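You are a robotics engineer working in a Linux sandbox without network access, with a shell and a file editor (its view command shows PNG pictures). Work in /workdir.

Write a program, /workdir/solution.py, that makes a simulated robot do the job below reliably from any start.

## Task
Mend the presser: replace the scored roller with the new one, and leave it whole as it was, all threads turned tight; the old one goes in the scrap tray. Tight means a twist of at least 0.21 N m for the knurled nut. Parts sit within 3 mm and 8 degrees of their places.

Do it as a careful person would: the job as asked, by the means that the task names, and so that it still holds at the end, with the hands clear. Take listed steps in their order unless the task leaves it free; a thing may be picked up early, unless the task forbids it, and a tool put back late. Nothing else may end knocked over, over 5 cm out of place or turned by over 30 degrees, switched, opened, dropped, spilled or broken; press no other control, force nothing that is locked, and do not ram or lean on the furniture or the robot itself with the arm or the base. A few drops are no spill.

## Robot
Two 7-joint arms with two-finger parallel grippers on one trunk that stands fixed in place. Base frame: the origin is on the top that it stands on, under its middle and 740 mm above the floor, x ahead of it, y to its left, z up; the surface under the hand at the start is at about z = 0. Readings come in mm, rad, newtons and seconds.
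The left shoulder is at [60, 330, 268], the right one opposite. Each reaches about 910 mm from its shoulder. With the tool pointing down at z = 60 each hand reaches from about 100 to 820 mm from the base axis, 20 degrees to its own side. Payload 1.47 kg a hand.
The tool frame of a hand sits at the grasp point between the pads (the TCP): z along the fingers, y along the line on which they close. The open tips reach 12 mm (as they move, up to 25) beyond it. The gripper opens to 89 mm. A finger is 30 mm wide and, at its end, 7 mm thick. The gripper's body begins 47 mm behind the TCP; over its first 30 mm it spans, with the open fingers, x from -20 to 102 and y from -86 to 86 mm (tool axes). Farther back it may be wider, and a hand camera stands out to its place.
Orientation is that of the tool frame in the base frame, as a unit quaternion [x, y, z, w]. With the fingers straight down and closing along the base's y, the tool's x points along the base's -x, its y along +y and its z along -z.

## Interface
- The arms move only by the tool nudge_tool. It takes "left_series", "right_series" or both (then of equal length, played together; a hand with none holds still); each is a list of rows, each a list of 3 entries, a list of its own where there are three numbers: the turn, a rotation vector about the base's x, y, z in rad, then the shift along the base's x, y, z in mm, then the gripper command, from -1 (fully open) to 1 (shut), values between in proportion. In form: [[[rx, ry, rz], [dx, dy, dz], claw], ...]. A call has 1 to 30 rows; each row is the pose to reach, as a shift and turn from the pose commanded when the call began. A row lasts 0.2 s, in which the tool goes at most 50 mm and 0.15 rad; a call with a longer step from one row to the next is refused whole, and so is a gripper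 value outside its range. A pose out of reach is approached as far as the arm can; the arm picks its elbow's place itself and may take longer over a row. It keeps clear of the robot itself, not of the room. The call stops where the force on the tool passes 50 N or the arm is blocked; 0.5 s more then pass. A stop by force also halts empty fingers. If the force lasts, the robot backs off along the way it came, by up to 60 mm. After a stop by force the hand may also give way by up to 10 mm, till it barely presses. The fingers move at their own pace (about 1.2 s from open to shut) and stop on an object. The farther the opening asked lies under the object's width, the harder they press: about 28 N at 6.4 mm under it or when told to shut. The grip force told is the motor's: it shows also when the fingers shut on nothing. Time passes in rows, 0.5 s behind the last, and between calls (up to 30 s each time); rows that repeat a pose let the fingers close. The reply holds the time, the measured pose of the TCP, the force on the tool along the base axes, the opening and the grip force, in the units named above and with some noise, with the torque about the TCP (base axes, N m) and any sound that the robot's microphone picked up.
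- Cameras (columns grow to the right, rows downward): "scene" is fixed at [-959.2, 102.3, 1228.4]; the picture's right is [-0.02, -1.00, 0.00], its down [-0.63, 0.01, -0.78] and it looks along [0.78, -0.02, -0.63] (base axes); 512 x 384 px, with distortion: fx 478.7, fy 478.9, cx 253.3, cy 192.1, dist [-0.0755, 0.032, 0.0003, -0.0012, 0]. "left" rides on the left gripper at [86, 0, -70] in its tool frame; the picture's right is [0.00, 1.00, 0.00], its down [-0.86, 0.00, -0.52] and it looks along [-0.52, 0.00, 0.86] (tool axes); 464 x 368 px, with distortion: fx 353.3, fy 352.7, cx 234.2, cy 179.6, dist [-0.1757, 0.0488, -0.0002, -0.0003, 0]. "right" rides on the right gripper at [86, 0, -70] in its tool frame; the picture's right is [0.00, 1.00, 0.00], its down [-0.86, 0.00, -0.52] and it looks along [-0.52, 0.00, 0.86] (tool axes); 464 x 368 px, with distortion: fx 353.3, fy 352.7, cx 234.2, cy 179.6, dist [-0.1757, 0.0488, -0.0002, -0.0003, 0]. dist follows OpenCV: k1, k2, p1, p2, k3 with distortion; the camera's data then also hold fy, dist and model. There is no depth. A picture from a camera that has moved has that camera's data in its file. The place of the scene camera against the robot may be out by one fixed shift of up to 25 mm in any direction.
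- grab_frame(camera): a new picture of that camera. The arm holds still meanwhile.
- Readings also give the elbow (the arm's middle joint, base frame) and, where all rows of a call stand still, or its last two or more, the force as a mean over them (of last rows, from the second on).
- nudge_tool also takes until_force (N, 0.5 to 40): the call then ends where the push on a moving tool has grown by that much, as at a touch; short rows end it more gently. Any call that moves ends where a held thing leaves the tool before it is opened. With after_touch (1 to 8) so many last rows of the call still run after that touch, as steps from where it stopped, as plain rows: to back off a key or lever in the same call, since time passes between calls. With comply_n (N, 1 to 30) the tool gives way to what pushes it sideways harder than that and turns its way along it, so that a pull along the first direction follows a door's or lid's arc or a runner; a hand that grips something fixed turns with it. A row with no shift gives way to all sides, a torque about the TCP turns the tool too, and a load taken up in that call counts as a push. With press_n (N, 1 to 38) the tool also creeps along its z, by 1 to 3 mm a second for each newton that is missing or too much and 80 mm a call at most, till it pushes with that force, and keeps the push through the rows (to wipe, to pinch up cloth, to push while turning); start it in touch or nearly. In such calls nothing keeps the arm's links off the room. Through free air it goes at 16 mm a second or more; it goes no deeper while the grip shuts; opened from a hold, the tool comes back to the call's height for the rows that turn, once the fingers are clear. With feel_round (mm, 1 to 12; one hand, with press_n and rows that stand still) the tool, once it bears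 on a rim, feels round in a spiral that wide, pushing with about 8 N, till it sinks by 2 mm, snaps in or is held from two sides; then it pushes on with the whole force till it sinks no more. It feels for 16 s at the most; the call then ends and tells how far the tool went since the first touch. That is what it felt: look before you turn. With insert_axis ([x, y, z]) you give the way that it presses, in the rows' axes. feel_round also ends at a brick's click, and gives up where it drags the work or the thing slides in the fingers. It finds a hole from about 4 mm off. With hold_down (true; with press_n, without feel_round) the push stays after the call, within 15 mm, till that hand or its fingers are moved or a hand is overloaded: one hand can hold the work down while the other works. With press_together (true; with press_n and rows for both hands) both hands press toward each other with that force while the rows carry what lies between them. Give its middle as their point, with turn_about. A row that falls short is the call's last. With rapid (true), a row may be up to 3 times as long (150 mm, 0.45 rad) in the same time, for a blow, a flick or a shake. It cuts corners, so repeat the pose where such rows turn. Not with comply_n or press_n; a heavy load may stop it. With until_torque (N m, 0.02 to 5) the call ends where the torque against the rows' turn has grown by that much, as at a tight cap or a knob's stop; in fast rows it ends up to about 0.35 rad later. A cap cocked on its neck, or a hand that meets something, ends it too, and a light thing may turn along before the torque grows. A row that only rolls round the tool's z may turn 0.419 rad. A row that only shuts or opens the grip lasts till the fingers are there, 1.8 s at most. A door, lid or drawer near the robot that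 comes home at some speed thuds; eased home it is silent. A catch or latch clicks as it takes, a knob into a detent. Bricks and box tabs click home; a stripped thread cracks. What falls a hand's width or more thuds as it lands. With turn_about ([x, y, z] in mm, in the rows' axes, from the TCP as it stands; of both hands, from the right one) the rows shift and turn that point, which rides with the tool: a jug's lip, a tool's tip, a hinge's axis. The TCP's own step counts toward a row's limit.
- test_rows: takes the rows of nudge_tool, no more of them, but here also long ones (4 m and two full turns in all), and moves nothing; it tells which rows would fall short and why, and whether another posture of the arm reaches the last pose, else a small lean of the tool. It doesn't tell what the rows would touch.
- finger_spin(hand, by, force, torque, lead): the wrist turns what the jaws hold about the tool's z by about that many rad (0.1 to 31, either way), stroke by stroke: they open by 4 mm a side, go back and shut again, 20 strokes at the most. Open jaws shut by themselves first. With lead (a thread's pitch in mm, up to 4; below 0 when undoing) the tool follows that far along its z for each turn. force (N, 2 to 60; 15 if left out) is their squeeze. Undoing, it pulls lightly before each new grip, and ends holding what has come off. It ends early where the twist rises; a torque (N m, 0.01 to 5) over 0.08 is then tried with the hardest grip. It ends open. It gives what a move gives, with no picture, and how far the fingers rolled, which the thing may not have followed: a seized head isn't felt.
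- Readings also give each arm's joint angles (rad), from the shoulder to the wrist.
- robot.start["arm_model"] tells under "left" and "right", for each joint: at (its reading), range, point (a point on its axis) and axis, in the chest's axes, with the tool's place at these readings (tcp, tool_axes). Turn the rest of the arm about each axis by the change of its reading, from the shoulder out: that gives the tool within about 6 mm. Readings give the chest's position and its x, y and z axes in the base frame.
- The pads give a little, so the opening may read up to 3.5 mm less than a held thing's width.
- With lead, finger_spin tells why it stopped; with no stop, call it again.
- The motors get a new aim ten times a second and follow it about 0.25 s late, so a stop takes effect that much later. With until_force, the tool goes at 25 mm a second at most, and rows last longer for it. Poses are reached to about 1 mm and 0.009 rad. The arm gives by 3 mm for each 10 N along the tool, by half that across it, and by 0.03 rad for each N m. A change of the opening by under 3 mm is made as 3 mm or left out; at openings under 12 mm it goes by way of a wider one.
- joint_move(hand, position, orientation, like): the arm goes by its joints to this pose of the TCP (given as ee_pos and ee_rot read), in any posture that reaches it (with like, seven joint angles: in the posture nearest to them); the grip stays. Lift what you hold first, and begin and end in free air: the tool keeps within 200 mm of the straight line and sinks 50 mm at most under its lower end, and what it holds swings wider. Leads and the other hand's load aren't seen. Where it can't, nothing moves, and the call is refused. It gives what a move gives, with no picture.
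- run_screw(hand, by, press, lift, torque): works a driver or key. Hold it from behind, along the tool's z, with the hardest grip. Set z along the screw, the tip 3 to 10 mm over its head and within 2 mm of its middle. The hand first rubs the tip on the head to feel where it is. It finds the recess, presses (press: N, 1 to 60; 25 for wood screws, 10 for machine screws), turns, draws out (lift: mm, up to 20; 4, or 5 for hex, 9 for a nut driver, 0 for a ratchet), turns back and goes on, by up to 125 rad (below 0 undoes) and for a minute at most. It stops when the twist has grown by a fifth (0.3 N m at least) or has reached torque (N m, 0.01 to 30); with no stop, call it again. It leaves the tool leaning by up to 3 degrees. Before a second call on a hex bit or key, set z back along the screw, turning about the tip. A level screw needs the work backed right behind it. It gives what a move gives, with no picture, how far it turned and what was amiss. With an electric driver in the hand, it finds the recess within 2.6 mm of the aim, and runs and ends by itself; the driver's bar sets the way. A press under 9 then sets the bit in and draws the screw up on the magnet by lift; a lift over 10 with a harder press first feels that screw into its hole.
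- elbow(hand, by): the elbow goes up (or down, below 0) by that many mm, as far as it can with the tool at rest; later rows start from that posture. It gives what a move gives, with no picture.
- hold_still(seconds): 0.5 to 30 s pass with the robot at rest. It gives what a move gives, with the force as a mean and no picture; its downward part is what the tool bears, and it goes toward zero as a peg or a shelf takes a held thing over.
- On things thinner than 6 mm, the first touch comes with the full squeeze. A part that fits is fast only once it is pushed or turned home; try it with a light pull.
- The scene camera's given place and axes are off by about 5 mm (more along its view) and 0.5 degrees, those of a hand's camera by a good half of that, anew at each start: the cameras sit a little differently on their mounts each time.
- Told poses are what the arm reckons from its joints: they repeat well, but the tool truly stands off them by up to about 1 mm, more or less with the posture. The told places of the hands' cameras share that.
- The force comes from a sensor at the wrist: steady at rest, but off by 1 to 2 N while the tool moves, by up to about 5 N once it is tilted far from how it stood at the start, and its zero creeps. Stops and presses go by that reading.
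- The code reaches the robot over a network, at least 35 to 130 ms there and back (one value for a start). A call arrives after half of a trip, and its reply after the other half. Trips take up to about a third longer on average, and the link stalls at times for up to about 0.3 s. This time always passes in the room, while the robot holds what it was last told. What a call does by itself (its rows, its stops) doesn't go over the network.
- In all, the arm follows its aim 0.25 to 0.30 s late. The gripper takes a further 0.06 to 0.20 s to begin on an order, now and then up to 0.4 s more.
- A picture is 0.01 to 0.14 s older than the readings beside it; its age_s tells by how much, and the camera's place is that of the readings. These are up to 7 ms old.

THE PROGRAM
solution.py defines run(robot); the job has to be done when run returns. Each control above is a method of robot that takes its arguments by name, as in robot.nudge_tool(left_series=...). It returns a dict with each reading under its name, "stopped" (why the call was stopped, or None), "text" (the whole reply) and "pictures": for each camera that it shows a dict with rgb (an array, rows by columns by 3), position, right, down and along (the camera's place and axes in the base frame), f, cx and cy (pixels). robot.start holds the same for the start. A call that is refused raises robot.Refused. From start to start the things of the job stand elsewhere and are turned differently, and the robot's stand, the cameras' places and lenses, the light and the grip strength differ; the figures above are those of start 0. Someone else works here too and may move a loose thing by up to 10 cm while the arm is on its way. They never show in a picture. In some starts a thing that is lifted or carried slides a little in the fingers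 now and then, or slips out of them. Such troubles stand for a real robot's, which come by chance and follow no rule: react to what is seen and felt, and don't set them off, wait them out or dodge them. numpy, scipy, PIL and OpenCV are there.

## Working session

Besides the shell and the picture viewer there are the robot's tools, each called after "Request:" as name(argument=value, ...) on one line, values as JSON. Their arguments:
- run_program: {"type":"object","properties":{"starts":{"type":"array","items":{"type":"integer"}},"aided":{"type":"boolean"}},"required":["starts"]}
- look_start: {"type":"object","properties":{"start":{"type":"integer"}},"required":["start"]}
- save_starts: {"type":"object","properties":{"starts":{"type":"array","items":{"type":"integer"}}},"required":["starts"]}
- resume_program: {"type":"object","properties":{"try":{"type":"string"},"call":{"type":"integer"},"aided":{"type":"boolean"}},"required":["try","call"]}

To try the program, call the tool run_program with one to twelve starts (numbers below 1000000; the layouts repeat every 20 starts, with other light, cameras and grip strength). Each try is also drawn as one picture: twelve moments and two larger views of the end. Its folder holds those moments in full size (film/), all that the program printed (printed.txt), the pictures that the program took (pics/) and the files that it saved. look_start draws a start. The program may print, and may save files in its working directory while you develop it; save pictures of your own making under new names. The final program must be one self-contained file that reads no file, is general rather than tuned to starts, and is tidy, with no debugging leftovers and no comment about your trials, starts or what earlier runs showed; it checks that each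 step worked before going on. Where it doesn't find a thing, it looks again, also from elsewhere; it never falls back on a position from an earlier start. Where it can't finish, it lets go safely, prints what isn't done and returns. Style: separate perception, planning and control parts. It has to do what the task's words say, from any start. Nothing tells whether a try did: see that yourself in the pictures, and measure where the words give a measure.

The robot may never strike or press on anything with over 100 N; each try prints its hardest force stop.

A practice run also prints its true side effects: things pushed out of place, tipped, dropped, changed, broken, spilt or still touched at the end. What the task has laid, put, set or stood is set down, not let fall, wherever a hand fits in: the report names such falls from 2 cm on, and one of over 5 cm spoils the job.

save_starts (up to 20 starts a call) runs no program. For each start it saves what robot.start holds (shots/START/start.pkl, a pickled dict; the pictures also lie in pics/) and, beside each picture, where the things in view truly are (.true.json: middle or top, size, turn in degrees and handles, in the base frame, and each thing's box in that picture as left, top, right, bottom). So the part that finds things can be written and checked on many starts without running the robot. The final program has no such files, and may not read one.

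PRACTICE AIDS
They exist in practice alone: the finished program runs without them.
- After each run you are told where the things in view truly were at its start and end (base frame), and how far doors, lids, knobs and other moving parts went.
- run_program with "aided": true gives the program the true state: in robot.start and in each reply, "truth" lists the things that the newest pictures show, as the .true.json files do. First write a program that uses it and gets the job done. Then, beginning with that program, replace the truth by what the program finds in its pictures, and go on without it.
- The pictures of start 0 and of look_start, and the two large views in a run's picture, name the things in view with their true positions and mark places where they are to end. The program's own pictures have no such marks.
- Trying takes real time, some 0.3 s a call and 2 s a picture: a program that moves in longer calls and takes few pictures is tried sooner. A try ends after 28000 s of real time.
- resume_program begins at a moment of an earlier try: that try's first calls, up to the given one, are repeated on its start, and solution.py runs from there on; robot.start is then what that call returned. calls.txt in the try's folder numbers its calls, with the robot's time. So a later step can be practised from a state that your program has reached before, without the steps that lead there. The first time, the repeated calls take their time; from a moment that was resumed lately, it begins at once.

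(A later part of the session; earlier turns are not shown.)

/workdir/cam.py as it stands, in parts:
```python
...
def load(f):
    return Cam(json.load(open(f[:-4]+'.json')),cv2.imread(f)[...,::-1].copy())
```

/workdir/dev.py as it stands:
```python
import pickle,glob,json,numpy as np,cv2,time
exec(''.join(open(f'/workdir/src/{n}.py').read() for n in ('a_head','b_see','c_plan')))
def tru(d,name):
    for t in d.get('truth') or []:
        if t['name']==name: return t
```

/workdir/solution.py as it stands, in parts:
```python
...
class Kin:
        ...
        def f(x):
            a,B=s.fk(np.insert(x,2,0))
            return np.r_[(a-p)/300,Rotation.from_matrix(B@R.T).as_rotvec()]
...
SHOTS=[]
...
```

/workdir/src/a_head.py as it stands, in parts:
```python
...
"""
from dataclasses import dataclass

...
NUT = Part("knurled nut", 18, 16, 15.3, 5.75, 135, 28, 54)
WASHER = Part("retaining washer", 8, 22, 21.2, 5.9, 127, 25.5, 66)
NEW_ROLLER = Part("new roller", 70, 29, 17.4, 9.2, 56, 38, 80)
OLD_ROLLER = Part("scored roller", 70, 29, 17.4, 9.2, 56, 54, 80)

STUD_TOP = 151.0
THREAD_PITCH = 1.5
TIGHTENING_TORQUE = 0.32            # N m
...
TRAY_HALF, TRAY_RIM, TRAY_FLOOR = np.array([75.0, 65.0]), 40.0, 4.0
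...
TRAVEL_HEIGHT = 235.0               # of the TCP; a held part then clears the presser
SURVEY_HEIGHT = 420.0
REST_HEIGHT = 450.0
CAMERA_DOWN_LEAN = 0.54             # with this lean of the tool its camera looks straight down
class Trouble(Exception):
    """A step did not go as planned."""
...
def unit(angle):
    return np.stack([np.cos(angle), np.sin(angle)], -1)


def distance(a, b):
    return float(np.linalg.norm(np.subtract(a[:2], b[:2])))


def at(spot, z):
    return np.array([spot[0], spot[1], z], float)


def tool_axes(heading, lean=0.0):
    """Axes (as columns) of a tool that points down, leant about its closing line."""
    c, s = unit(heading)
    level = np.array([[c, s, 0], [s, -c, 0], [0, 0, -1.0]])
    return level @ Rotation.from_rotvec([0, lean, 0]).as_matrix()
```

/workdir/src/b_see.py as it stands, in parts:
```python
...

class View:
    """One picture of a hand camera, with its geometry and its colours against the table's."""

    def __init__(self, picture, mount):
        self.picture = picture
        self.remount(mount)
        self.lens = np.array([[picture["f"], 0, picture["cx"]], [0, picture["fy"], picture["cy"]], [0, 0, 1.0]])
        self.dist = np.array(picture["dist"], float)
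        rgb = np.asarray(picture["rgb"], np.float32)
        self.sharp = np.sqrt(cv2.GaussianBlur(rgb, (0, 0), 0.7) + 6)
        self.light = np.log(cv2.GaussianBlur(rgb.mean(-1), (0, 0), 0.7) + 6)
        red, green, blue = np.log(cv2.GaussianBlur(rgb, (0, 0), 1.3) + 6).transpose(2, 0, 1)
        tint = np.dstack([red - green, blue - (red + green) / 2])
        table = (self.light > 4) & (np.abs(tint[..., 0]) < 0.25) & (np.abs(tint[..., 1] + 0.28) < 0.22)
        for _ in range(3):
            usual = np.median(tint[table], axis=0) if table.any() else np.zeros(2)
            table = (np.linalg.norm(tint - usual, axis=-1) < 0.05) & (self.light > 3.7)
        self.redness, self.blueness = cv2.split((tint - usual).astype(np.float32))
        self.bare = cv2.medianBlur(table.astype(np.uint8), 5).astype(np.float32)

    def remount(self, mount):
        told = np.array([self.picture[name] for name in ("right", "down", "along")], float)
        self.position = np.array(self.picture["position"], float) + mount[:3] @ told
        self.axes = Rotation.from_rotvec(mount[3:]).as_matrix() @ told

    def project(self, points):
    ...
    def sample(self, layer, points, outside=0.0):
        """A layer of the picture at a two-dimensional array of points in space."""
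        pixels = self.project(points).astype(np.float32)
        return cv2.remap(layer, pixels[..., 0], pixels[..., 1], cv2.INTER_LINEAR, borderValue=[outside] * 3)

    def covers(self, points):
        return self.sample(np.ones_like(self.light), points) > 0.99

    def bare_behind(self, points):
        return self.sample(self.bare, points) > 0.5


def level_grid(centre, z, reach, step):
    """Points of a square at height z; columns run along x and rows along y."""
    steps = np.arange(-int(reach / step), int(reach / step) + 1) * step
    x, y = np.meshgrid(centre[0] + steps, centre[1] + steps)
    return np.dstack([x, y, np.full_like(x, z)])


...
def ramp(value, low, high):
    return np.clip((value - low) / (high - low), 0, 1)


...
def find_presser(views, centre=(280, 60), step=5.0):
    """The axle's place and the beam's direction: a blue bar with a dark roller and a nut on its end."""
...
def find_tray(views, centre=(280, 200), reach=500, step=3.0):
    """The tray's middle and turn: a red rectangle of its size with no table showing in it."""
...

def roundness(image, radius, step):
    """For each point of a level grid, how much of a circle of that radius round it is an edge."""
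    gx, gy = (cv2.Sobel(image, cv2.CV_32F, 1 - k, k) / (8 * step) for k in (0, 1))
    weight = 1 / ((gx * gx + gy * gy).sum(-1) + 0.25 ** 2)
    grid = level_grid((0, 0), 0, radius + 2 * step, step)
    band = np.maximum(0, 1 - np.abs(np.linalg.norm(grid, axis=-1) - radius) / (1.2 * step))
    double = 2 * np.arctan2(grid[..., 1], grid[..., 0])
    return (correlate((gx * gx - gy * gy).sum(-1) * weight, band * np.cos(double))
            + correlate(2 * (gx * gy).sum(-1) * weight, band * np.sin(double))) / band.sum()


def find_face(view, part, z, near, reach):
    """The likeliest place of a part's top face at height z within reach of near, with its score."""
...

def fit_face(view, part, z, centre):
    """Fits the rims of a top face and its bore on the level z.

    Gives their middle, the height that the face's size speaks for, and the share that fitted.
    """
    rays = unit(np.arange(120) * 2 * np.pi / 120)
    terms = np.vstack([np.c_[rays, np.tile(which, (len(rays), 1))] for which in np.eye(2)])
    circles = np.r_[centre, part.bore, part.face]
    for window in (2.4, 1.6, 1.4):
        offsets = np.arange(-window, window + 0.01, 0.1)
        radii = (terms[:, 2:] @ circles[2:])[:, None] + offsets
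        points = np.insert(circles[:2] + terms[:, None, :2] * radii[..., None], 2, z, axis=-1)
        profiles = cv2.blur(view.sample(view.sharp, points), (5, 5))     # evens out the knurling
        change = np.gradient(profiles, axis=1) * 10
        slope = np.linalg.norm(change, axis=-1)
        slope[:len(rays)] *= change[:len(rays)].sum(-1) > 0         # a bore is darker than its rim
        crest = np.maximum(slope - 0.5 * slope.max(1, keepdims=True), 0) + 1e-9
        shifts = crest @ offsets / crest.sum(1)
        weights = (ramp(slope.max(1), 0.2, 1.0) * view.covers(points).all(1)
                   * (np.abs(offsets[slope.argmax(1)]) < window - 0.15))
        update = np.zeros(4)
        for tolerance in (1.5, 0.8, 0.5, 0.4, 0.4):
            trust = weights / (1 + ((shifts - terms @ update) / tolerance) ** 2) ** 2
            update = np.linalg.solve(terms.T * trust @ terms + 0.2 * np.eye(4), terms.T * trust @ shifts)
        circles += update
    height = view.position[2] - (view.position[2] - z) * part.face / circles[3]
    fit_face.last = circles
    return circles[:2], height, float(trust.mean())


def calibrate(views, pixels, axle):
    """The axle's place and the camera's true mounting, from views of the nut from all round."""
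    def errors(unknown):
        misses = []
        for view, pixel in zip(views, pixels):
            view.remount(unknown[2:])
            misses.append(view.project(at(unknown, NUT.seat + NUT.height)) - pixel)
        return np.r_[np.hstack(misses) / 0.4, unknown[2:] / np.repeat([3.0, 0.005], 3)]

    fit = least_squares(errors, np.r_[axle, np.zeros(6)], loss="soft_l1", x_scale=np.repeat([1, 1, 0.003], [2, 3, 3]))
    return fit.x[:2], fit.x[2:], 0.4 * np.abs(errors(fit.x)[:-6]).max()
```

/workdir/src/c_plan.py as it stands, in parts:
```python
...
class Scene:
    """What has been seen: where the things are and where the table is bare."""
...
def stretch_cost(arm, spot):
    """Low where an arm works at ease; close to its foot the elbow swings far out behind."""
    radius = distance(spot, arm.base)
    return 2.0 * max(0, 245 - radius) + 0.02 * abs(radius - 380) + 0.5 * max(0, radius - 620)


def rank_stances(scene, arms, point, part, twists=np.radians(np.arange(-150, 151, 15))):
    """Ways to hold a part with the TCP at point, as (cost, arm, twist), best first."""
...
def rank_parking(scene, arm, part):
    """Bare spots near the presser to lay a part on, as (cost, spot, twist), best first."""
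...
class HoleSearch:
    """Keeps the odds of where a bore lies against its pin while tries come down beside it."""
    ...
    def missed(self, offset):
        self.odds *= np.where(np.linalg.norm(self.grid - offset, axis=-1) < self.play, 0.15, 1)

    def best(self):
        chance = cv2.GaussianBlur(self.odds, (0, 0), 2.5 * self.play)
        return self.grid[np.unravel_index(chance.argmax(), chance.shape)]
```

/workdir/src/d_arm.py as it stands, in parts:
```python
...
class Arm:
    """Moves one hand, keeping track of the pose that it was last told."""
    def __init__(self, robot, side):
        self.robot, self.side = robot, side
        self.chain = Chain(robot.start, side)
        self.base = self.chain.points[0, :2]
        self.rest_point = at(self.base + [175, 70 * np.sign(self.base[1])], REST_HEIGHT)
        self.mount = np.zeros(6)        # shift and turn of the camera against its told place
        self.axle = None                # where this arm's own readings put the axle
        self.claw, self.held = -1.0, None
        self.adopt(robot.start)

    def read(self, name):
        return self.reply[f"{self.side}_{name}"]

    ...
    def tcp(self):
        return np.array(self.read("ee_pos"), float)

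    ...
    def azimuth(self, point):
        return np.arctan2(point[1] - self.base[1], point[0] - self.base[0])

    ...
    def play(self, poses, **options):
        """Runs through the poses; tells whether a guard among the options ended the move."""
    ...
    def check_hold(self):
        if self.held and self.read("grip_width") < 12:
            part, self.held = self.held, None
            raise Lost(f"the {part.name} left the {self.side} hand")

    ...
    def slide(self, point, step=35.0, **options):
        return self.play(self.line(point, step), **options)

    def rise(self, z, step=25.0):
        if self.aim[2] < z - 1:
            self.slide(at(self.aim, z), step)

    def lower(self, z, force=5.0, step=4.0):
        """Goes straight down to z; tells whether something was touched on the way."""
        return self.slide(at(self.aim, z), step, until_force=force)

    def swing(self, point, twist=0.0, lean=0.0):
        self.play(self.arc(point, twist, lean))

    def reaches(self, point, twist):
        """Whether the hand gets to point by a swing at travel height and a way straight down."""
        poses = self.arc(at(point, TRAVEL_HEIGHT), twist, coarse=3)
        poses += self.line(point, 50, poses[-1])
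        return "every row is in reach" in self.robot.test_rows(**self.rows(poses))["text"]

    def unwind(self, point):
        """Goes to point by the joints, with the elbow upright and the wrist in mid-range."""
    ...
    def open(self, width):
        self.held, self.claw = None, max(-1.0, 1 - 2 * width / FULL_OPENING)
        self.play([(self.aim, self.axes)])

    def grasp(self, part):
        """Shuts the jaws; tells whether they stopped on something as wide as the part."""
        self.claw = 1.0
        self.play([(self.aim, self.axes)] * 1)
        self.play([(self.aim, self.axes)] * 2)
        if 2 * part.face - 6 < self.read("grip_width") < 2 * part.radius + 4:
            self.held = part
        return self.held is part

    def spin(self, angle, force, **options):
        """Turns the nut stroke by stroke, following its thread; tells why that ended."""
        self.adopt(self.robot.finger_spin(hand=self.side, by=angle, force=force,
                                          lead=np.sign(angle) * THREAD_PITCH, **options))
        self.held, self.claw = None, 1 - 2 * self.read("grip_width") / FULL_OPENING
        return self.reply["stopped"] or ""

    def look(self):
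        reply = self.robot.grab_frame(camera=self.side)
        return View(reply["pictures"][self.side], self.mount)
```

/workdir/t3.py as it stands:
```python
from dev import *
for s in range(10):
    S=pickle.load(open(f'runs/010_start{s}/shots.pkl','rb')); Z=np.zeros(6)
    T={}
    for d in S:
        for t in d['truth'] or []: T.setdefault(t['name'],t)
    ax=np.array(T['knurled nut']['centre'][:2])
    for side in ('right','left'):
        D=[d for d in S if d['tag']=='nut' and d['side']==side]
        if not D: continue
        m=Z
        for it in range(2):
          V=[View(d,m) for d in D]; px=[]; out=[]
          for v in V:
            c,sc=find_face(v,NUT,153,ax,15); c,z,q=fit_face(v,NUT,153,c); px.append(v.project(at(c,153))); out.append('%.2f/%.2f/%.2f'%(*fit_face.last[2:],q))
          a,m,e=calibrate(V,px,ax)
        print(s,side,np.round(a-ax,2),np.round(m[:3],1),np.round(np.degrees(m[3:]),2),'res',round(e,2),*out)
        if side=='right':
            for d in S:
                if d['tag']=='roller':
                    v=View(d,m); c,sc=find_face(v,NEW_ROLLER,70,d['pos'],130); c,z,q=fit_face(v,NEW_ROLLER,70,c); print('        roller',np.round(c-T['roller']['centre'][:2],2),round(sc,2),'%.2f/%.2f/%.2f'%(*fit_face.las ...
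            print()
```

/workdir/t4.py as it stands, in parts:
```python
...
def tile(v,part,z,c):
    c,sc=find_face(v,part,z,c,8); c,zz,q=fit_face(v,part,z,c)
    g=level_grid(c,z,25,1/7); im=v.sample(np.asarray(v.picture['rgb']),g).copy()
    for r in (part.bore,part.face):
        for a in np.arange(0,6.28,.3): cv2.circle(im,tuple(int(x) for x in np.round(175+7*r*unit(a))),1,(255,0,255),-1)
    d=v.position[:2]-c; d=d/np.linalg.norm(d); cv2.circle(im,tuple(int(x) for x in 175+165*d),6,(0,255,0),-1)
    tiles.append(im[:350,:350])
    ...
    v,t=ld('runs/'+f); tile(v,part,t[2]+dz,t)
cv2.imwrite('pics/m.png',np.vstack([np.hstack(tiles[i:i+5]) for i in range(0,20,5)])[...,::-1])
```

```bash
cd /workdir && python - <<'E'
s=open('src/b_see.py').read()
a=s.index('def fit_face'); b=s.index('def calibrate')
s=s[:a]+'''def fit_rims(view, centre, z, rims, windows=(2.2, 1.4, 1.2)):
    """Fits concentric edges on the level z; gives their middle, their radii and the share that fitted.

    A rim is (radius, sign): the sign is 1 where it is darker inside, -1 where lighter, else 0.
    """
    rays = unit(np.arange(120) * 2 * np.pi / 120)
    terms = np.vstack([np.c_[rays, np.tile(which, (len(rays), 1))] for which in np.eye(len(rims))])
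    circles = np.r_[centre[:2], [radius for radius, _ in rims]]
    signs = terms[:, 2:] @ [sign for _, sign in rims]
    for window in windows:
        offsets = np.arange(-window, window + 0.01, 0.1)
        radii = (terms[:, 2:] @ circles[2:])[:, None] + offsets
        points = np.insert(circles[:2] + terms[:, None, :2] * radii[..., None], 2, z, axis=-1)
        change = np.gradient(cv2.blur(view.sample(view.sharp, points), (5, 3)), axis=1) * 10
        slope = np.linalg.norm(change, axis=-1) * (change.sum(-1) * signs[:, None] >= 0)
        crest = np.maximum(slope - 0.5 * slope.max(1, keepdims=True), 0) + 1e-9
        shifts = crest @ offsets / crest.sum(1)
        weights = (ramp(slope.max(1), 0.2, 1.0) * view.covers(points).all(1)
                   * (np.abs(offsets[slope.argmax(1)]) < window - 0.15))
        update = np.zeros_like(circles)
        for tolerance in (1.5, 0.8, 0.5, 0.4, 0.4):
            trust = weights / (1 + ((shifts - terms @ update) / tolerance) ** 2) ** 2
            update = np.linalg.solve(terms.T * trust @ terms + 0.2 * np.eye(len(circles)), terms.T * trust @ shifts)
        circles += update
    return circles[:2], circles[2:], float(trust.mean())


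def fit_face(view, part, z, centre):
    """The middle of a top face taken to lie at z, the height that its size speaks for, and the share that fitted."""
    centre, (bore, face), share = fit_rims(view, centre, z, [(part.bore, 1), (part.face, 0)])
    middle, _, bore_share = fit_rims(view, centre, z, [(bore, 1)], (1.0, 1.0))
    if bore_share > 0.7 and distance(middle, centre) < 0.8 and part.radius < 25:
        centre = middle
    return centre, view.position[2] - (view.position[2] - z) * part.face / face, share


def find_stud(view, near, reach):
    """The middle of the stud's end as it shows inside the seated nut, or None."""
    centre, score = find_face(view, NUT, NUT.seat + NUT.height, near, reach)
    if score < 0.6:
        return None
    centre = fit_rims(view, centre, NUT.seat + NUT.height, [(NUT.bore, 1), (NUT.face, 0)])[0]
    middle, radii, share = fit_rims(view, centre, STUD_TOP, [(STUD_END, -1)], (1.2, 0.9, 0.9))
    find_stud.last = (radii[0], share, distance(middle, centre))
    return middle if share > 0.4 else centre


'''+s[b:]
s=s.replace('view.project(at(unknown, NUT.seat + NUT.height))','view.project(at(unknown, STUD_TOP))')
open('src/b_see.py','w').write(s)
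s=open('src/a_head.py').read()
s=s.replace('STUD_TOP = 151.0','STUD_TOP, STUD_END = 151.0, 4.1     # height and radius of the flat end of the threaded stud')
open('src/a_head.py','w').write(s)
s=open('t3.py').read()
s=s.replace("c,sc=find_face(v,NUT,153,ax,15); c,z,q=fit_face(v,NUT,153,c); px.append(v.project(at(c,153))); out.append('%.2f/%.2f/%.2f'%(*fit_face.last[2:],q))","c=find_stud(v,ax,15); px.append(v.project(at(c,151))); out.append('%.2f/%.2f/%.2f'%find_stud.last)").replace("'%.2f/%.2f/%.2f'%(*fit_face.last[2:],q),end","'%.1f/%.2f'%(z,q),end")
open('t3.py','w').write(s)
E
python t3.py
```

```text
0 right [ 0.38 -0.02] [-0.3  1.2  0.3] [ 0.03 -0.3  -0.15] res 0.69 4.14/0.99/0.57 4.13/0.98/0.86 4.06/0.97/1.00 4.14/0.96/0.97 4.15/0.98/0.82 4.18/0.98/0.57
        roller [0.35 0.3 ] 1.08 72.5/0.86        roller [0.29 0.7 ] 1.07 69.2/0.81
0 left [-0.11 -0.2 ] [ 1.1 -4.4  0.1] [-0.07 -0.03  0.  ] res 0.28 4.24/0.97/1.01 4.32/0.97/1.02 4.30/0.97/0.92 4.24/0.96/1.05
1 right [0.28 0.05] [3.1 0.6 0.1] [0.09 0.01 0.04] res 0.21 4.13/0.99/0.61 4.19/0.98/0.87 4.12/0.96/0.96 4.22/0.97/0.99 4.18/0.98/0.90 4.24/0.98/0.83
        roller [ 0.79 -0.12] 1.06 75.2/0.89        roller [0.58 0.03] 0.93 71.6/0.73
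2 right [0.04 0.5 ] [1.1 2.5 0.4] [ 0.14 -0.16 -0.07] res 0.91 4.11/0.98/0.50 4.12/0.99/0.78 4.08/0.97/0.84 4.13/0.98/0.87 4.10/0.99/0.79 4.11/0.98/0.79
        roller [-0.79  0.75] 1.06 71.4/0.85        roller [-0.76  1.5 ] 0.9 71.1/0.72
3 right [ 0.28 -0.41] [0.4 0.2 0.7] [-0.06 -0.12 -0.06] res 0.24 4.09/0.98/0.57 4.10/0.96/0.83 4.03/0.95/0.96 4.11/0.95/0.99 4.10/0.95/0.83 4.09/0.98/0.44
        roller [ 0.63 -0.95] 1.05 71.3/0.79        roller [ 0.44 -1.14] 0.86 69.2/0.67
3 left [ 0.11 -0.46] [ 0.3  0.6 -0.1] [ 0.02 -0.01 -0.  ] res 0.86 3.97/0.96/0.98 4.06/0.98/0.56 3.96/0.95/0.92 3.97/0.95/0.98
4 right [-0.21 -0.68] [-1.6 -0.7  1.2] [0.26 0.24 0.09] res 0.59 4.11/0.98/0.51 4.15/0.98/0.81 4.13/0.93/0.84 4.15/0.97/0.87 4.15/0.97/0.79 4.14/0.98/0.21
        roller [-0.45 -0.73] 1.06 73.1/0.78        roller [-0.1  -0.23] 0.98 72.0/0.74
4 left [-0.31 -0.37] [ 2.6 -3.3  0.1] [-0.06 -0.05  0.01] res 0.19 4.03/0.96/1.02 4.11/0.97/0.94 4.09/0.98/0.86 4.03/0.97/1.00
5 right [ 0.2  -0.16] [-0.9  0.3  4.6] [ 0.21  0.03 -0.  ] res 0.71 4.14/0.97/0.58 4.15/0.97/0.85 4.07/0.98/0.89 4.16/0.97/0.90 4.14/0.96/0.81 4.18/0.97/0.52
        roller [ 0.56 -0.21] 1.07 72.7/0.80        roller [ 0.41 -0.24] 1.01 71.2/0.69
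5 left [ 0.31 -0.77] [ 1.2 -0.6 -0.4] [-0.03 -0.03  0.  ] res 0.42 4.04/0.98/1.02 4.17/0.99/0.74 3.92/0.93/0.99 4.00/0.98/0.97
6 right [0.55 0.65] [-0.7 -2.1  1. ] [-0.   -0.03 -0.02] res 0.51 4.11/0.97/0.50 4.05/0.96/0.82 4.06/0.96/0.87 4.08/0.97/0.86 4.08/0.97/0.81 4.05/0.98/0.33
        roller [-0.03  1.11] 1.07 68.5/0.82        roller [-0.32  0.3 ] 1.02 68.1/0.77
7 right [ 0.12 -0.17] [-0.9 -1.6 -2.3] [-0.04  0.28  0.11] res 0.28 4.12/0.97/0.54 4.09/0.96/0.71 4.04/0.98/0.84 4.11/0.98/0.84 4.09/0.97/0.78 4.11/0.98/0.28
        roller [ 0.49 -0.81] 1.06 71.4/0.83        roller [ 0.23 -0.43] 0.97 69.3/0.75
8 right [-0.07 -0.04] [1.9 1.4 0.3] [ 0.06 -0.02  0.01] res 0.43 4.14/0.98/0.60 4.16/0.96/0.82 4.09/0.95/0.90 4.14/0.97/0.89 4.15/0.95/0.78 4.19/0.99/0.46
        roller [ 0.02 -0.29] 1.04 74.3/0.75        roller [-0.04 -0.3 ] 0.94 72.5/0.76
8 left [ 0.66 -0.08] [0.8 3.4 0.2] [ 0.06 -0.02  0.  ] res 0.56 4.11/0.98/0.86 4.22/0.98/0.75 4.15/0.97/0.83 4.12/0.98/0.90
9 right [ 0.25 -0.31] [ 0.8 -2.1  4.1] [ 0.09 -0.18 -0.08] res 0.43 4.14/0.98/0.55 4.14/0.97/0.83 4.09/0.95/0.92 4.16/0.98/0.94 4.16/0.98/0.83 4.15/0.98/0.42
        roller [ 0.71 -0.41] 1.07 73.6/0.80        roller [ 0.67 -0.61] 0.99 71.0/0.73
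9 left [-0.09 -0.14] [1.1 0.8 0. ] [ 0.02 -0.02  0.  ] res 0.21 4.05/0.94/0.95 4.10/0.98/1.00 4.09/0.98/0.86 4.02/0.97/1.01
```

```bash
cd /workdir && python - <<'E'
s=open('src/b_see.py').read()
old=s[s.index('    def __init__(self, picture, mount):'):s.index('    def remount')]
new='''    def __init__(self, picture, mount, table_tint=None):
        self.picture = picture
        self.remount(mount)
        self.lens = np.array([[picture["f"], 0, picture["cx"]], [0, picture["fy"], picture["cy"]], [0, 0, 1.0]])
        self.dist = np.array(picture["dist"], float)
        rgb = np.asarray(picture["rgb"], np.float32)
        self.sharp = np.sqrt(cv2.GaussianBlur(rgb, (0, 0), 0.7) + 6)
        self.light = np.log(cv2.GaussianBlur(rgb.mean(-1), (0, 0), 0.7) + 6)
        red, green, blue = np.log(cv2.GaussianBlur(rgb, (0, 0), 1.3) + 6).transpose(2, 0, 1)
        tint = np.dstack([red - green, blue - (red + green) / 2])
        self.table_tint = usual_tint(tint[self.light > 4]) if table_tint is None else table_tint
        self.redness, self.blueness = cv2.split((tint - self.table_tint).astype(np.float32))
        table = (np.hypot(self.redness, self.blueness) < 0.05) & (self.light > 3.7)
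        self.bare = cv2.medianBlur(table.astype(np.uint8), 5).astype(np.float32)

'''
s=s.replace(old,new)
s=s.replace('''class View:''','''def usual_tint(tints):
    """The commonest warm, pale tint, which is the table's."""
    near = (np.abs(tints[:, 0]) < 0.25) & (np.abs(tints[:, 1] + 0.28) < 0.22)
    for _ in range(3):
        usual = np.median(tints[near], axis=0) if near.any() else np.zeros(2)
        near = np.linalg.norm(tints - usual, axis=-1) < 0.05
    return usual


class View:''')
s=s.replace("    find_stud.last = (radii[0], share, distance(middle, centre))\n","").replace("middle, radii, share = fit_rims(view, centre, STUD_TOP","middle, _, share = fit_rims(view, centre, STUD_TOP")
open('src/b_see.py','w').write(s)
s=open('src/d_arm.py').read()
s=s.replace('''        reply = self.robot.grab_frame(camera=self.side)
        return View(reply["pictures"][self.side], self.mount)
''','''        self.robot.hold_still(seconds=0.5)
        self.reply = self.robot.grab_frame(camera=self.side)
        view = View(self.reply["pictures"][self.side], self.mount, self.table_tint)
        self.table_tint = view.table_tint
        return view
''').replace('''        self.claw, self.held = -1.0, None
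''','''        self.table_tint = None
        self.claw, self.held = -1.0, None
        self.hang = 0.0                 # of the held part's underside below the TCP
        self.offset = np.zeros(3)       # of the held part's axis from the TCP, in the tool frame
''').replace('''    def grasp(self, part):
        """Shuts the jaws; tells whether they stopped on something as wide as the part."""
        self.claw = 1.0
        self.play([(self.aim, self.axes)] * 1)
        self.play([(self.aim, self.axes)] * 2)
        if 2 * part.face - 6 < self.read("grip_width") < 2 * part.radius + 4:
            self.held = part
''','''    def grasp(self, part, foot):
        """Shuts the jaws on a part whose underside is at foot; tells whether they stopped at its width."""
        self.claw = 1.0
        self.play([(self.aim, self.axes)] * 3)
        if 2 * part.face - 6 < self.read("grip_width") < 2 * part.radius + 4:
            self.held, self.hang = part, self.tcp[2] - foot[2]
            self.offset = np.array([(foot - self.tcp)[:2] @ unit(self.heading), 0, 0])
''')
open('src/d_arm.py','w').write(s)
E
cat > src/e_job.py <<'E'


# ======================================================================================
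# Control: the job
# ======================================================================================

STATIONS = [("left", (340, 400)), ("left", (250, 150)), ("right", (330, 20)), ("right", (190, -110))]
MORE_STATIONS = [("right", (330, -200)), ("right", (480, 0)), ("left", (480, 250)), ("left", (200, 560))]


class Job:
    def __init__(self, robot):
        self.hands = {side: Arm(robot, side) for side in ("left", "right")}
        self.arms = list(self.hands.values())
        self.scene = Scene()

    def steps(self):
        return [("finding the presser, the tray and the new roller", self.get_ready),
                ("taking off the nut", self.remove_nut),
                ("taking off the washer", self.remove_washer),
                ("putting the scored roller in the scrap tray", self.scrap_old_roller),
                ("fitting the new roller", self.fit_roller),
                ("refitting the washer", self.fit_washer),
                ("starting the nut", self.start_nut),
                ("tightening the nut", self.tighten_nut)]

    # ---- looking ---------------------------------------------------------------------

    def use(self, arm):
        for other in self.arms:
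            if other is not arm:
                other.rest()
        return arm

    def overviews(self, stations):
        """Yields a picture from high above each station."""
        for side, spot in stations:
            arm = self.use(self.hands[side])
            arm.rise(TRAVEL_HEIGHT + 80)
            arm.swing(at(spot, SURVEY_HEIGHT), lean=CAMERA_DOWN_LEAN)
            yield arm.look()

    def get_ready(self):
        scene = self.scene
        for arm in self.arms:
            arm.rise(REST_HEIGHT)
            arm.unwind(arm.rest_point)
        for stations in (STATIONS, MORE_STATIONS):
            scene.views += self.overviews(stations)
            presser, scene.tray = find_presser(scene.views), find_tray(scene.views)
            if presser and scene.tray:
                break
        else:
            raise Trouble("the presser or the tray was not found")
        scene.axle, scene.beam_angle = presser
        self.search(NEW_ROLLER, scene.views)
        for arm in sorted(self.arms, key=lambda arm: -stretch_cost(arm, scene.axle)):
            self.sight_axle(self.use(arm))

    def sight_axle(self, arm):
        """Looks at the stud from all round, which gives its place and the camera's mounting."""
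        views, pixels, spot = [], [], self.scene.axle
        for z, twist in ((300, 0), (215, 0), (215, 2.0), (185, 2.0), (185, 0), (185, -2.0), (215, -2.0)):
            if distance(spot, arm.base) < 215:
                twist *= 0.7
            arm.swing(at(spot, z), twist)
            view = arm.look()
            stud = find_stud(view, spot, 18)
            if stud is not None:
                views.append(view)
                pixels.append(view.project(at(stud, STUD_TOP)))
                spot = stud if len(views) == 1 else spot
        arm.rise(TRAVEL_HEIGHT)
        if len(views) < 4:
            raise Trouble("the nut was not seen on the presser")
        arm.axle, arm.mount, _ = calibrate(views, pixels, spot)
        self.scene.axle = arm.axle

    def search(self, part, views=()):
        """Finds a part that stands on the table, in the given pictures or else in new ones."""
        for view in chain(views, self.overviews(STATIONS + MORE_STATIONS)):
            spot, score = find_face(view, part, part.height, view.position, 330)
            if score > 0.7:
                self.scene.loose[part] = spot
                return
        raise Trouble(f"the {part.name} was not found")

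    # ---- taking and laying down ------------------------------------------------------

    def stance(self, point, part, arms=None):
        """The arm and twist best suited to hold a part at point, among those that get there."""
        for _, arm, twist in rank_stances(self.scene, arms or self.arms, point, part)[:30]:
            self.use(arm).rise(TRAVEL_HEIGHT)
            if arm.reaches(point, twist):
                return arm, twist
        raise Trouble(f"no hand gets to where the {part.name} is needed")

    def fetch(self, part):
        """Picks a part up from the table, following it if it has been moved; gives the arm that holds it."""
        for _ in range(8):
            if part not in self.scene.loose:
                self.search(part)
            arm, twist = self.stance(at(self.scene.loose[part], part.grip), part)
            arm.open(part.opening)
            arm.swing(at(self.scene.loose[part], TRAVEL_HEIGHT), twist)
            if self.close_in(arm, part) and arm.grasp(part, at(self.scene.loose[part], 0)):
                del self.scene.loose[part]
                arm.rise(part.grip + 30, 10)
                arm.rise(TRAVEL_HEIGHT)
                return arm
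            arm.open(part.opening)
            arm.rise(TRAVEL_HEIGHT)
        raise Trouble(f"the {part.name} could not be picked up")

    def close_in(self, arm, part):
        """Comes down round a part in stages, looking before each; tells whether it got there."""
        for z, leeway in ((part.height + 60, 20), (part.height + 18, 8), (part.grip, 4)):
            expected = self.scene.loose.pop(part)
            view = arm.look()
            spot, score = find_face(view, part, part.height, expected, 130)
            if score < 0.6:
                if arm.aim[2] < TRAVEL_HEIGHT - 20:
                    self.scene.loose[part] = expected
                return False
            spot = self.scene.loose[part] = fit_face(view, part, part.height, spot)[0]
            if distance(spot, expected) > leeway:
                return False
            arm.slide(at(spot, arm.aim[2]))
            if arm.lower(z, step=5):
                return False
        return True

    def set_down(self, arm, level):
        """Lowers the held part till it stands on that level and lets go; tells whether it did."""
        part, rest = arm.held, level + arm.hang
        touched = arm.lower(rest + 12, 6, 5) or arm.lower(rest - 6, 4, 2)
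        if not touched or arm.tcp[2] > rest + (25 if part.height > 50 else 8):
            arm.rise(TRAVEL_HEIGHT)
            return False
        arm.open(part.opening)
        arm.rise(level + part.height + 40, 15)
        arm.rise(TRAVEL_HEIGHT)
        return True

    def park(self, arm):
        """Lays the held part on a bare spot of the table."""
        part, tried = arm.held, []
        for _, spot, twist in rank_parking(self.scene, arm, part):
            if len(tried) < 6 and all(distance(spot, other) > 50 for other in tried):
                tried.append(spot)
                if arm.reaches(at(spot, arm.hang), twist):
                    arm.swing(at(spot, TRAVEL_HEIGHT), twist)
                    if is_bare(arm.look(), spot) and self.set_down(arm, 0):
                        self.scene.loose[part] = spot
                        return
        raise Trouble(f"no place was found for the {part.name}")

    def lift_off(self, arm, part):
        """Takes the topmost loose part off the axle."""
        for _ in range(3):
            arm.open(part.opening)
            arm.swing(at(arm.axle, TRAVEL_HEIGHT))
            arm.slide(at(arm.axle, 190))
            if not arm.lower(part.seat + part.grip) and arm.grasp(part, at(arm.axle, part.seat)):
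                if not arm.slide(at(arm.aim, STUD_TOP + arm.hang + 6), 4, until_force=20):
                    arm.rise(TRAVEL_HEIGHT)
                    return
                arm.lower(part.seat + part.grip)
            arm.open(part.opening)
            arm.rise(TRAVEL_HEIGHT)
        raise Trouble(f"the {part.name} did not come off the axle")

    # ---- taking the presser apart ----------------------------------------------------

    def presser_arm(self):
        return self.use(min(self.arms, key=lambda arm: stretch_cost(arm, self.scene.axle)))

    def remove_nut(self):
        arm = self.presser_arm()
        arm.open(NUT.opening)
        arm.swing(at(arm.axle, 200))
        if arm.lower(NUT.seat + NUT.grip):
            raise Trouble("the hand met something above the nut")
        for _ in range(7):
            if "come off" in arm.spin(-31, 40):
                break
        else:
            raise Trouble("the nut did not come off")
        arm.held, arm.claw, arm.hang = NUT, 1.0, NUT.grip
        arm.rise(TRAVEL_HEIGHT, 10)
        arm.unwind(at(arm.axle, TRAVEL_HEIGHT))
        self.park(arm)

    def remove_washer(self):
        arm = self.presser_arm()
        self.lift_off(arm, WASHER)
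        self.park(arm)

    def scrap_old_roller(self):
        arm, _ = self.stance(at(self.scene.tray[0], 70), OLD_ROLLER)
        self.lift_off(arm, OLD_ROLLER)
        for _ in range(5):
            centre = self.scene.tray[0]
            _, twist = self.stance(at(centre, 70), OLD_ROLLER, [arm])
            arm.rise(330)
            arm.swing(at(centre + 25 * unit(arm.azimuth(centre) + twist), 330), twist)
            tray = find_tray([arm.look()], centre, 250)
            if tray is None:
                raise Trouble("the tray was not found")
            self.scene.tray = tray
            if distance(tray[0], centre) < 20:
                arm.slide(at(tray[0], 150))
                arm.look()
                if self.set_down(arm, TRAY_FLOOR):
                    arm.rise(300)
                    arm.look()
                    return
        raise Trouble("the scored roller could not be set in the tray")

    # ---- putting it together ---------------------------------------------------------

    def measure_hold(self, arm):
        """Reads from a picture where the held washer's or nut's bore lies against the TCP."""
        part, view = arm.held, arm.look()
        z = arm.tcp[2] - arm.hang + part.height
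        spot, score = find_face(view, part, z, arm.tcp, 15)
        spot, height, share = fit_face(view, part, z, spot)
        note("hold", score, height - z, share, (at(spot, z) - arm.tcp) @ arm.tool, arm.hang)
        if score > 0.5 and share > 0.4:
            arm.offset = (at(spot, z) - arm.tcp) @ arm.tool * [1, 1, 0]

    def bore_offset(self, arm):
        return (arm.tcp + arm.tool @ arm.offset)[:2] - arm.axle

    def hover(self, arm, shift, underside):
        """Holds the part's bore that far beside the axle, with its underside at that height."""
        arm.slide(at(arm.axle + shift - (arm.axes @ arm.offset)[:2], underside + arm.hang), 20)

    def fit_roller(self):
        arm = self.fetch(NEW_ROLLER)
        arm.swing(at(arm.axle, TRAVEL_HEIGHT))
        arm.look()
        search, underside = HoleSearch(1.2, 1.0), STUD_TOP + 15
        for _ in range(20):
            self.hover(arm, search.best(), underside)
            touched = arm.lower(NEW_ROLLER.seat + arm.hang - 2, 4, 3)
            underside = arm.tcp[2] - arm.hang
            note("roller", touched, underside, self.bore_offset(arm), arm.tcp)
            if underside < 100:
                break
            search.missed(self.bore_offset(arm))
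            underside += 4
            arm.rise(underside + arm.hang)
        else:
            raise Trouble("the new roller did not go onto the axle")
        arm.slide(arm.aim + [0, 0, 1.5])
        arm.look()
        arm.open(NEW_ROLLER.opening)
        arm.rise(200, 15)
        arm.look()
        arm.rise(TRAVEL_HEIGHT)

    def fit_washer(self):
        arm = self.fetch(WASHER)
        arm.swing(at(arm.axle, TRAVEL_HEIGHT))
        self.hover(arm, 0, STUD_TOP + 12)
        search = HoleSearch(0.6, 0.4)
        for _ in range(20):
            self.measure_hold(arm)
            self.hover(arm, search.best(), STUD_TOP + 3)
            touched = arm.lower(WASHER.seat + arm.hang - 3, 3, 1.5)
            underside = arm.tcp[2] - arm.hang
            note("washer", touched, underside, self.bore_offset(arm))
            if underside < STUD_TOP - 10:
                break
            search.missed(self.bore_offset(arm))
            arm.rise(STUD_TOP + 3 + arm.hang)
        else:
            raise Trouble("the washer did not go onto the stud")
        arm.look()
        arm.open(WASHER.opening)
        arm.rise(200, 15)
        arm.look()
        arm.rise(TRAVEL_HEIGHT)

    def start_nut(self):
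        arm = self.fetch(NUT)
        search = HoleSearch(0.7, 0.4)
        for _ in range(12):
            arm.swing(at(arm.axle, STUD_TOP + 25 + arm.hang), 2.2)
            self.hover(arm, 0, STUD_TOP + 8)
            self.measure_hold(arm)
            self.hover(arm, search.best(), STUD_TOP + 3)
            touched = arm.lower(STUD_TOP + arm.hang - 6, 3, 1)
            landed, axis = self.bore_offset(arm), arm.aim + arm.axes @ arm.offset
            note("nut", touched, arm.tcp[2] - arm.hang, landed)
            turns = [tool_axes(arm.heading - angle) for angle in np.arange(0.2, 4.5, 0.2)]
            arm.play([(axis - axes @ arm.offset, axes) for axes in turns], press_n=4)
            note("turned", arm.tcp[2] - arm.hang, self.bore_offset(arm), arm.read("wrist_force"), arm.read("ft_torque"))
            seat = arm.tcp[2]
            caught = arm.slide(arm.aim + [0, 0, 6], 1, until_force=8)
            note("pull", caught, arm.tcp[2] - seat, arm.read("wrist_force"))
            if caught:
                arm.slide(at(arm.aim, seat + 1))
                self.measure_hold(arm)
                note("on thread", self.bore_offset(arm))
                arm.open(NUT.opening)
                self.nut_arm = arm
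                return
            search.missed(landed)
            arm.rise(STUD_TOP + 25 + arm.hang)
        raise Trouble("the nut did not catch on its thread")

    def tighten_nut(self):
        arm = self.nut_arm
        arm.slide(at(arm.axle, arm.aim[2]))
        for _ in range(7):
            if "twist" in arm.spin(31, 20, torque=TIGHTENING_TORQUE):
                break
        else:
            raise Trouble("the nut did not get tight")
        note("tight", arm.tcp, arm.reply["stopped"])
        arm.open(NUT.opening)
        arm.rise(TRAVEL_HEIGHT, 15)
        arm.unwind(at(arm.axle, TRAVEL_HEIGHT))
        arm.slide(at(arm.axle, 200))
        arm.look()

    def withdraw(self):
        for arm in self.arms:
            arm.rest()


def run(robot):
    job = Job(robot)
    steps = job.steps()
    try:
        while steps:
            note("STEP", steps[0][0])
            steps[0][1]()
            steps.pop(0)
    except (Trouble, robot.Refused) as trouble:
        print(f"Stopped: {trouble}. Not done: " + "; ".join(name for name, _ in steps) + ".")
    job.withdraw()
E
sed -i 's/^from dataclasses import dataclass/from dataclasses import dataclass\nfrom itertools import chain/' src/a_head.py
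python - <<'E'
s=open('/workdir/src/b_see.py').read()
s=s.replace('''def roundness(''','''def is_bare(view, spot, radius=32):
    return view.bare_behind(level_grid(spot, 0, radius, 4.0)).mean() > 0.93


def roundness(''')
open('/workdir/src/b_see.py','w').write(s)
E
cat > src/z_dev.py <<'E'


# ---- development only ----
import pickle, sys, traceback
LOG = []; SHOTS = []; STATE = dict(clock=0, step='', n=0, things={})
def fmt(x):
    if isinstance(x, (float, np.floating)): return '%.2f' % x
    if isinstance(x, (np.ndarray, list, tuple)): return '[' + ' '.join(fmt(y) for y in x) + ']'
    return str(x)
def note(*a):
    if a[0] == 'STEP': STATE['step'] = a[1]
    LOG.append('%d %.0fs ' % (STATE['n'], STATE['clock']) + ' '.join(fmt(x) for x in a))
class Spy:
    def __init__(s, robot): s.r = robot; s.start = robot.start; s.Refused = robot.Refused
    def __getattr__(s, name):
        def call(**kw):
            o = getattr(s.r, name)(**kw); STATE['n'] += 1; STATE['clock'] = o.get('clock', STATE['clock'])
            side = kw.get('hand') or kw.get('camera') or ('left' if 'left_series' in kw else 'right')
            odd = [l for l in o['text'].split('\n') if any(k in l for k in ('leant', 'sound', 'heard', 'microphone', 'out of reach', 'fall short', 'slid', 'slip'))]
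            if (o.get('stopped') and 'as was asked' not in o['stopped']) or odd or name == 'finger_spin':
                note('  >', name, side, o.get('stopped'), odd[:2], o.get(side + '_ee_pos'), o.get(side + '_grip_width'), o.get('fingers rolled', ''))
            if name == 'grab_frame':
                d = dict(o['pictures'][side]); f = sys._getframe(2); arm = sys._getframe(1).f_locals['self']
                d.update(side=side, n=STATE['n'], step=STATE['step'], fn=f.f_code.co_name, truth=o.get('truth'), pos=o[side + '_ee_pos'], rot=o[side + '_ee_rot'], w=o[side + '_grip_width'],
                         mount=arm.mount, tint=arm.table_tint, held=arm.held and arm.held.name, hang=arm.hang, axle=arm.axle, q=o[side + '_joint angles'])
                d['rgb'] = cv2.imencode('.png', d['rgb'])[1]; SHOTS.append(d)
                for t in o.get('truth') or []:
                    if 'centre' not in t: continue
                    old = STATE['things'].get(t['name']); mine = d['held'] and d['held'].replace('new ', '') == t['name']
                    if mine: note('    in hand', t['name'], np.round((np.array(t['centre']) - d['pos']) @ Rotation.from_quat(d['rot']).as_matrix(), 1), 'tilt', t['tilt'], 'w', d['w'])
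                    elif old and (np.abs(np.subtract(old['centre'], t['centre'])).max() > 2 or abs(old['tilt'] - t['tilt']) > 3): note('    now', t['name'], t['centre'], 'tilt', t['tilt'], 'was', old['centre'])
                    STATE['things'][t['name']] = t
            return o
        return call
real_run = run
def run(robot):
    try: real_run(Spy(robot))
    except BaseException: print(traceback.format_exc()[-1500:])
    finally:
        open('log.txt', 'w').write('\n'.join(LOG) + '\n'); pickle.dump(SHOTS, open('shots.pkl', 'wb'))
E
cat > build.sh <<'E'
cd /workdir
if [ "$1" = final ]; then cat src/[a-e]_*.py > solution.py; else cat src/[a-e]_*.py src/z_dev.py > solution.py; fi
python -c "import ast;ast.parse(open('solution.py').read())"
E
sh build.sh; python -m pyflakes solution.py 2>&1 | head
```

```text
python3.13: No module named pyflakes
```

Request:
run_program(starts=[21,32], aided=true)

```text
start 21: the program ran to its end; ended at 12 s after 7 calls; force stops 0; side effects: none; picture: runs/011_start21/film.png
truly, at the start (base frame, mm): roller middle [116.0, -169.0, 35.0], turned -19.0 degrees; retaining washer middle [188.0, 10.0, 131.0], turned -135.0 degrees; knurled nut middle [188.0, 10.0, 144.0], turned -135.0 degrees; scored roller middle [188.0, 10.0, 91.0], turned -135.0 degrees; scrap top [309.0, 215.0, 4.0], turned -119.0 degrees; leaflet middle [521.0, 99.0, 133.0], turned -136.0 degrees; scrap tray middle [309.0, 215.0, 20.0], turned -119.0 degrees
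truly, at the end (base frame, mm): roller middle [116.0, -169.0, 35.0], turned -19.0 degrees; retaining washer middle [188.0, 10.0, 131.0], turned -135.0 degrees; knurled nut middle [188.0, 10.0, 144.0], turned -135.0 degrees; scored roller middle [188.0, 10.0, 91.0], turned -135.0 degrees; scrap top [309.0, 215.0, 4.0], turned -119.0 degrees
Traceback (most recent call last):
  File "solution.py", line 1003, in run
    try: real_run(Spy(robot))
         ~~~~~~~~^^^^^^^^^^^^
  File "solution.py", line 962, in run
    steps[0][1]()
    ~~~~~~~~~~~^^
  File "solution.py", line 671, in get_ready
    scene.views += self.overviews(stations)
  File "solution.py", line 663, in overviews
    yield arm.look()
          ~~~~~~~~^^
  File "solution.py", line 619, in look
    self.reply = self.robot.grab_frame(camera=self.side)
                 ~~~~~~~~~~~~~~~~~~~~~^^^^^^^^^^^^^^^^^^
  File "solution.py", line 990, in call
    d.update(side=side, n=STATE['n'], step=STATE['step'], fn=f.f_code.co_name, truth=o.get('truth'), pos=o[side + '_ee_pos'], rot=o[side + '_ee_rot'], w=o[side + '_grip_width'],
                                                                                                         ~^^^^^^^^^^^^^^^^^^
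KeyError: 'left_ee_pos'

start 32: the program ran to its end; ended at 13 s after 7 calls; force stops 0; side effects: none; picture: runs/011_start32/film.png
truly, at the start (base frame, mm): roller middle [177.0, -65.0, 35.0], turned 35.0 degrees; retaining washer middle [176.0, 190.0, 131.0], turned -90.0 degrees; knurled nut middle [176.0, 190.0, 144.0], turned -90.0 degrees; scored roller middle [176.0, 190.0, 91.0], turned -90.0 degrees; leaflet middle [486.0, 501.0, 133.0], turned -89.0 degrees; scrap tray middle [256.0, 486.0, 20.0], turned -65.0 degrees
truly, at the end (base frame, mm): roller middle [177.0, -65.0, 35.0], turned 35.0 degrees; retaining washer middle [176.0, 190.0, 131.0], turned -90.0 degrees; knurled nut middle [176.0, 190.0, 144.0], turned -90.0 degrees; scored roller middle [176.0, 190.0, 91.0], turned -90.0 degrees; scrap top [256.0, 486.0, 4.0], turned -65.0 degrees; leaflet middle [486.0, 501.0, 133.0], turned -89.0 degrees; scrap tray middle [256.0, 486.0, 20.0], turned -65.0 degrees
Traceback (most recent call last):
  File "solution.py", line 1003, in run
    try: real_run(Spy(robot))
         ~~~~~~~~^^^^^^^^^^^^
  File "solution.py", line 962, in run
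    steps[0][1]()
    ~~~~~~~~~~~^^
  File "solution.py", line 671, in get_ready
    scene.views += self.overviews(stations)
  File "solution.py", line 663, in overviews
    yield arm.look()
          ~~~~~~~~^^
  File "solution.py", line 619, in look
    self.reply = self.robot.grab_frame(camera=self.side)
                 ~~~~~~~~~~~~~~~~~~~~~^^^^^^^^^^^^^^^^^^
  File "solution.py", line 990, in call
    d.update(side=side, n=STATE['n'], step=STATE['step'], fn=f.f_code.co_name, truth=o.get('truth'), pos=o[side + '_ee_pos'], rot=o[side + '_ee_rot'], w=o[side + '_grip_width'],
                                                                                                         ~^^^^^^^^^^^^^^^^^^
KeyError: 'left_ee_pos'
```

```bash
cd /workdir && python - <<'E'
s=open('src/d_arm.py').read()
s=s.replace('''        self.robot.hold_still(seconds=0.5)
        self.reply = self.robot.grab_frame(camera=self.side)
        view = View(self.reply["pictures"][self.side], self.mount, self.table_tint)
''','''        self.reply = self.robot.hold_still(seconds=0.5)
        self.check_hold()
        picture = self.robot.grab_frame(camera=self.side)["pictures"][self.side]
        view = View(picture, self.mount, self.table_tint)
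''')
open('src/d_arm.py','w').write(s)
s=open('src/z_dev.py').read()
s=s.replace("pos=o[side + '_ee_pos'], rot=o[side + '_ee_rot'], w=o[side + '_grip_width']","pos=arm.tcp, rot=arm.read('ee_rot'), w=arm.read('grip_width')").replace("q=o[side + '_joint angles']","q=arm.read('joint angles')")
open('src/z_dev.py','w').write(s)
E
sh build.sh
```

```text
(no output)
```

Request:
run_program(starts=[21,32], aided=true)

```text
start 21: the program ran to its end; ended at 470 s after 79 calls; force stops 0; side effects: none; picture: runs/012_start21/film.png
truly, at the start (base frame, mm): roller middle [116.0, -169.0, 35.0], turned -19.0 degrees; retaining washer middle [188.0, 10.0, 131.0], turned -135.0 degrees; knurled nut middle [188.0, 10.0, 144.0], turned -135.0 degrees; scored roller middle [188.0, 10.0, 91.0], turned -135.0 degrees; scrap top [309.0, 215.0, 4.0], turned -119.0 degrees; leaflet middle [521.0, 99.0, 133.0], turned -136.0 degrees; scrap tray middle [309.0, 215.0, 20.0], turned -119.0 degrees
truly, at the end (base frame, mm): roller middle [116.0, -169.0, 35.0], turned -19.0 degrees; retaining washer middle [188.0, 10.0, 131.0], turned -135.0 degrees; knurled nut middle [188.0, 10.0, 153.0], turned -119.0 degrees; scored roller middle [188.0, 10.0, 91.0], turned -135.0 degrees; scrap top [309.0, 215.0, 4.0], turned -119.0 degrees
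Stopped: the knurled nut left the right hand. Not done: taking off the nut; taking off the washer; putting the scored roller in the scrap tray; fitting the new roller; refitting the washer; starting the nut; tightening the nut.

start 32: the program ran to its end; ended at 87 s after 53 calls; force stops 0; side effects: none; picture: runs/012_start32/film.png
truly, at the start (base frame, mm): roller middle [177.0, -65.0, 35.0], turned 35.0 degrees; retaining washer middle [176.0, 190.0, 131.0], turned -90.0 degrees; knurled nut middle [176.0, 190.0, 144.0], turned -90.0 degrees; scored roller middle [176.0, 190.0, 91.0], turned -90.0 degrees; leaflet middle [486.0, 501.0, 133.0], turned -89.0 degrees; scrap tray middle [256.0, 486.0, 20.0], turned -65.0 degrees
truly, at the end (base frame, mm): roller middle [177.0, -65.0, 35.0], turned 35.0 degrees; retaining washer middle [176.0, 190.0, 131.0], turned -90.0 degrees; knurled nut middle [176.0, 190.0, 144.0], turned -90.0 degrees; scored roller middle [176.0, 190.0, 91.0], turned -90.0 degrees; scrap top [256.0, 486.0, 4.0], turned -65.0 degrees; scrap tray middle [256.0, 486.0, 20.0], turned -65.0 degrees
Stopped: the right arm stopped: out of reach. Not done: finding the presser, the tray and the new roller; taking off the nut; taking off the washer; putting the scored roller in the scrap tray; fitting the new roller; refitting the washer; starting the nut; tightening the nut.
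```

```bash
cd /workdir && cat runs/012_start21/log.txt; cat runs/012_start32/log.txt; tail -22 runs/012_start32/calls.txt; cat > sh.py <<'E'
import sys,pickle,cv2,numpy as np
# sh.py RUN first last [cols scale]
S=pickle.load(open(f'runs/{sys.argv[1]}/shots.pkl','rb')); a,b=int(sys.argv[2]),int(sys.argv[3]); cols=int(sys.argv[4]) if len(sys.argv)>4 else 5; sc=float(sys.argv[5]) if len(sys.argv)>5 else .7
T=[]
for d in S:
    if a<=d['n']<=b:
        im=cv2.resize(cv2.imdecode(d['rgb'],1)[...,::-1],None,fx=sc,fy=sc,interpolation=cv2.INTER_AREA)
        cv2.putText(im,f"{d['n']} {d['side'][0]} {d['fn']} z{d['pos'][2]:.0f}",(3,14),0,.45,(0,255,255),1); T.append(im)
while len(T)%cols: T.append(np.zeros_like(T[0]))
cv2.imwrite('pics/m.png',np.vstack([np.hstack(T[i:i+cols]) for i in range(0,len(T),cols)]))
E
python sh.py 012_start32 0 100
```

```text
0 0s STEP finding the presser, the tray and the new roller
67 101s STEP taking off the nut
71 180s   > finger_spin right None [] [188.20 9.30 167.00] 47.90 -15.18
72 244s   > finger_spin right None [] [187.80 9.30 169.70] 47.90 -12.57
73 311s   > finger_spin right None [] [188.30 9.90 172.40] 47.50 -12.74
74 386s   > finger_spin right None [] [187.70 9.60 174.00] 46.90 -5.93
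75 459s   > finger_spin right it has come off its thread and is still held [] [187.80 9.10 181.50] 31.40 -12.91
76 460s   > nudge_tool right stopped in row 5 (right hand): the held thing left the tool; the commanded pose is now the measured one [] [187.70 8.80 221.60] 0.00 
0 0s STEP finding the presser, the tray and the new roller
50 79s   > nudge_tool right None [right hand out of reach, approached as far as the arm can: row 2 (row 2: the arm would meet the other arm; short by 30.0 mm and 0.0 rad)] [177.20 189.50 272.90] 88.80 
32 50.2 s grab_frame
33 53.1 s nudge_tool
34 54.3 s hold_still
35 54.4 s grab_frame
36 57.3 s nudge_tool
37 58.5 s hold_still
38 58.8 s grab_frame
39 59.7 s nudge_tool
40 60.8 s hold_still
41 60.9 s grab_frame
42 61.9 s nudge_tool
43 63.4 s nudge_tool
44 66.2 s nudge_tool
45 69.0 s nudge_tool
46 75.9 s nudge_tool
47 77.0 s nudge_tool
48 78.1 s hold_still
49 78.2 s grab_frame
50 79.3 s nudge_tool
51 80.4 s nudge_tool
52 83.1 s nudge_tool
53 86.7 s nudge_tool
```

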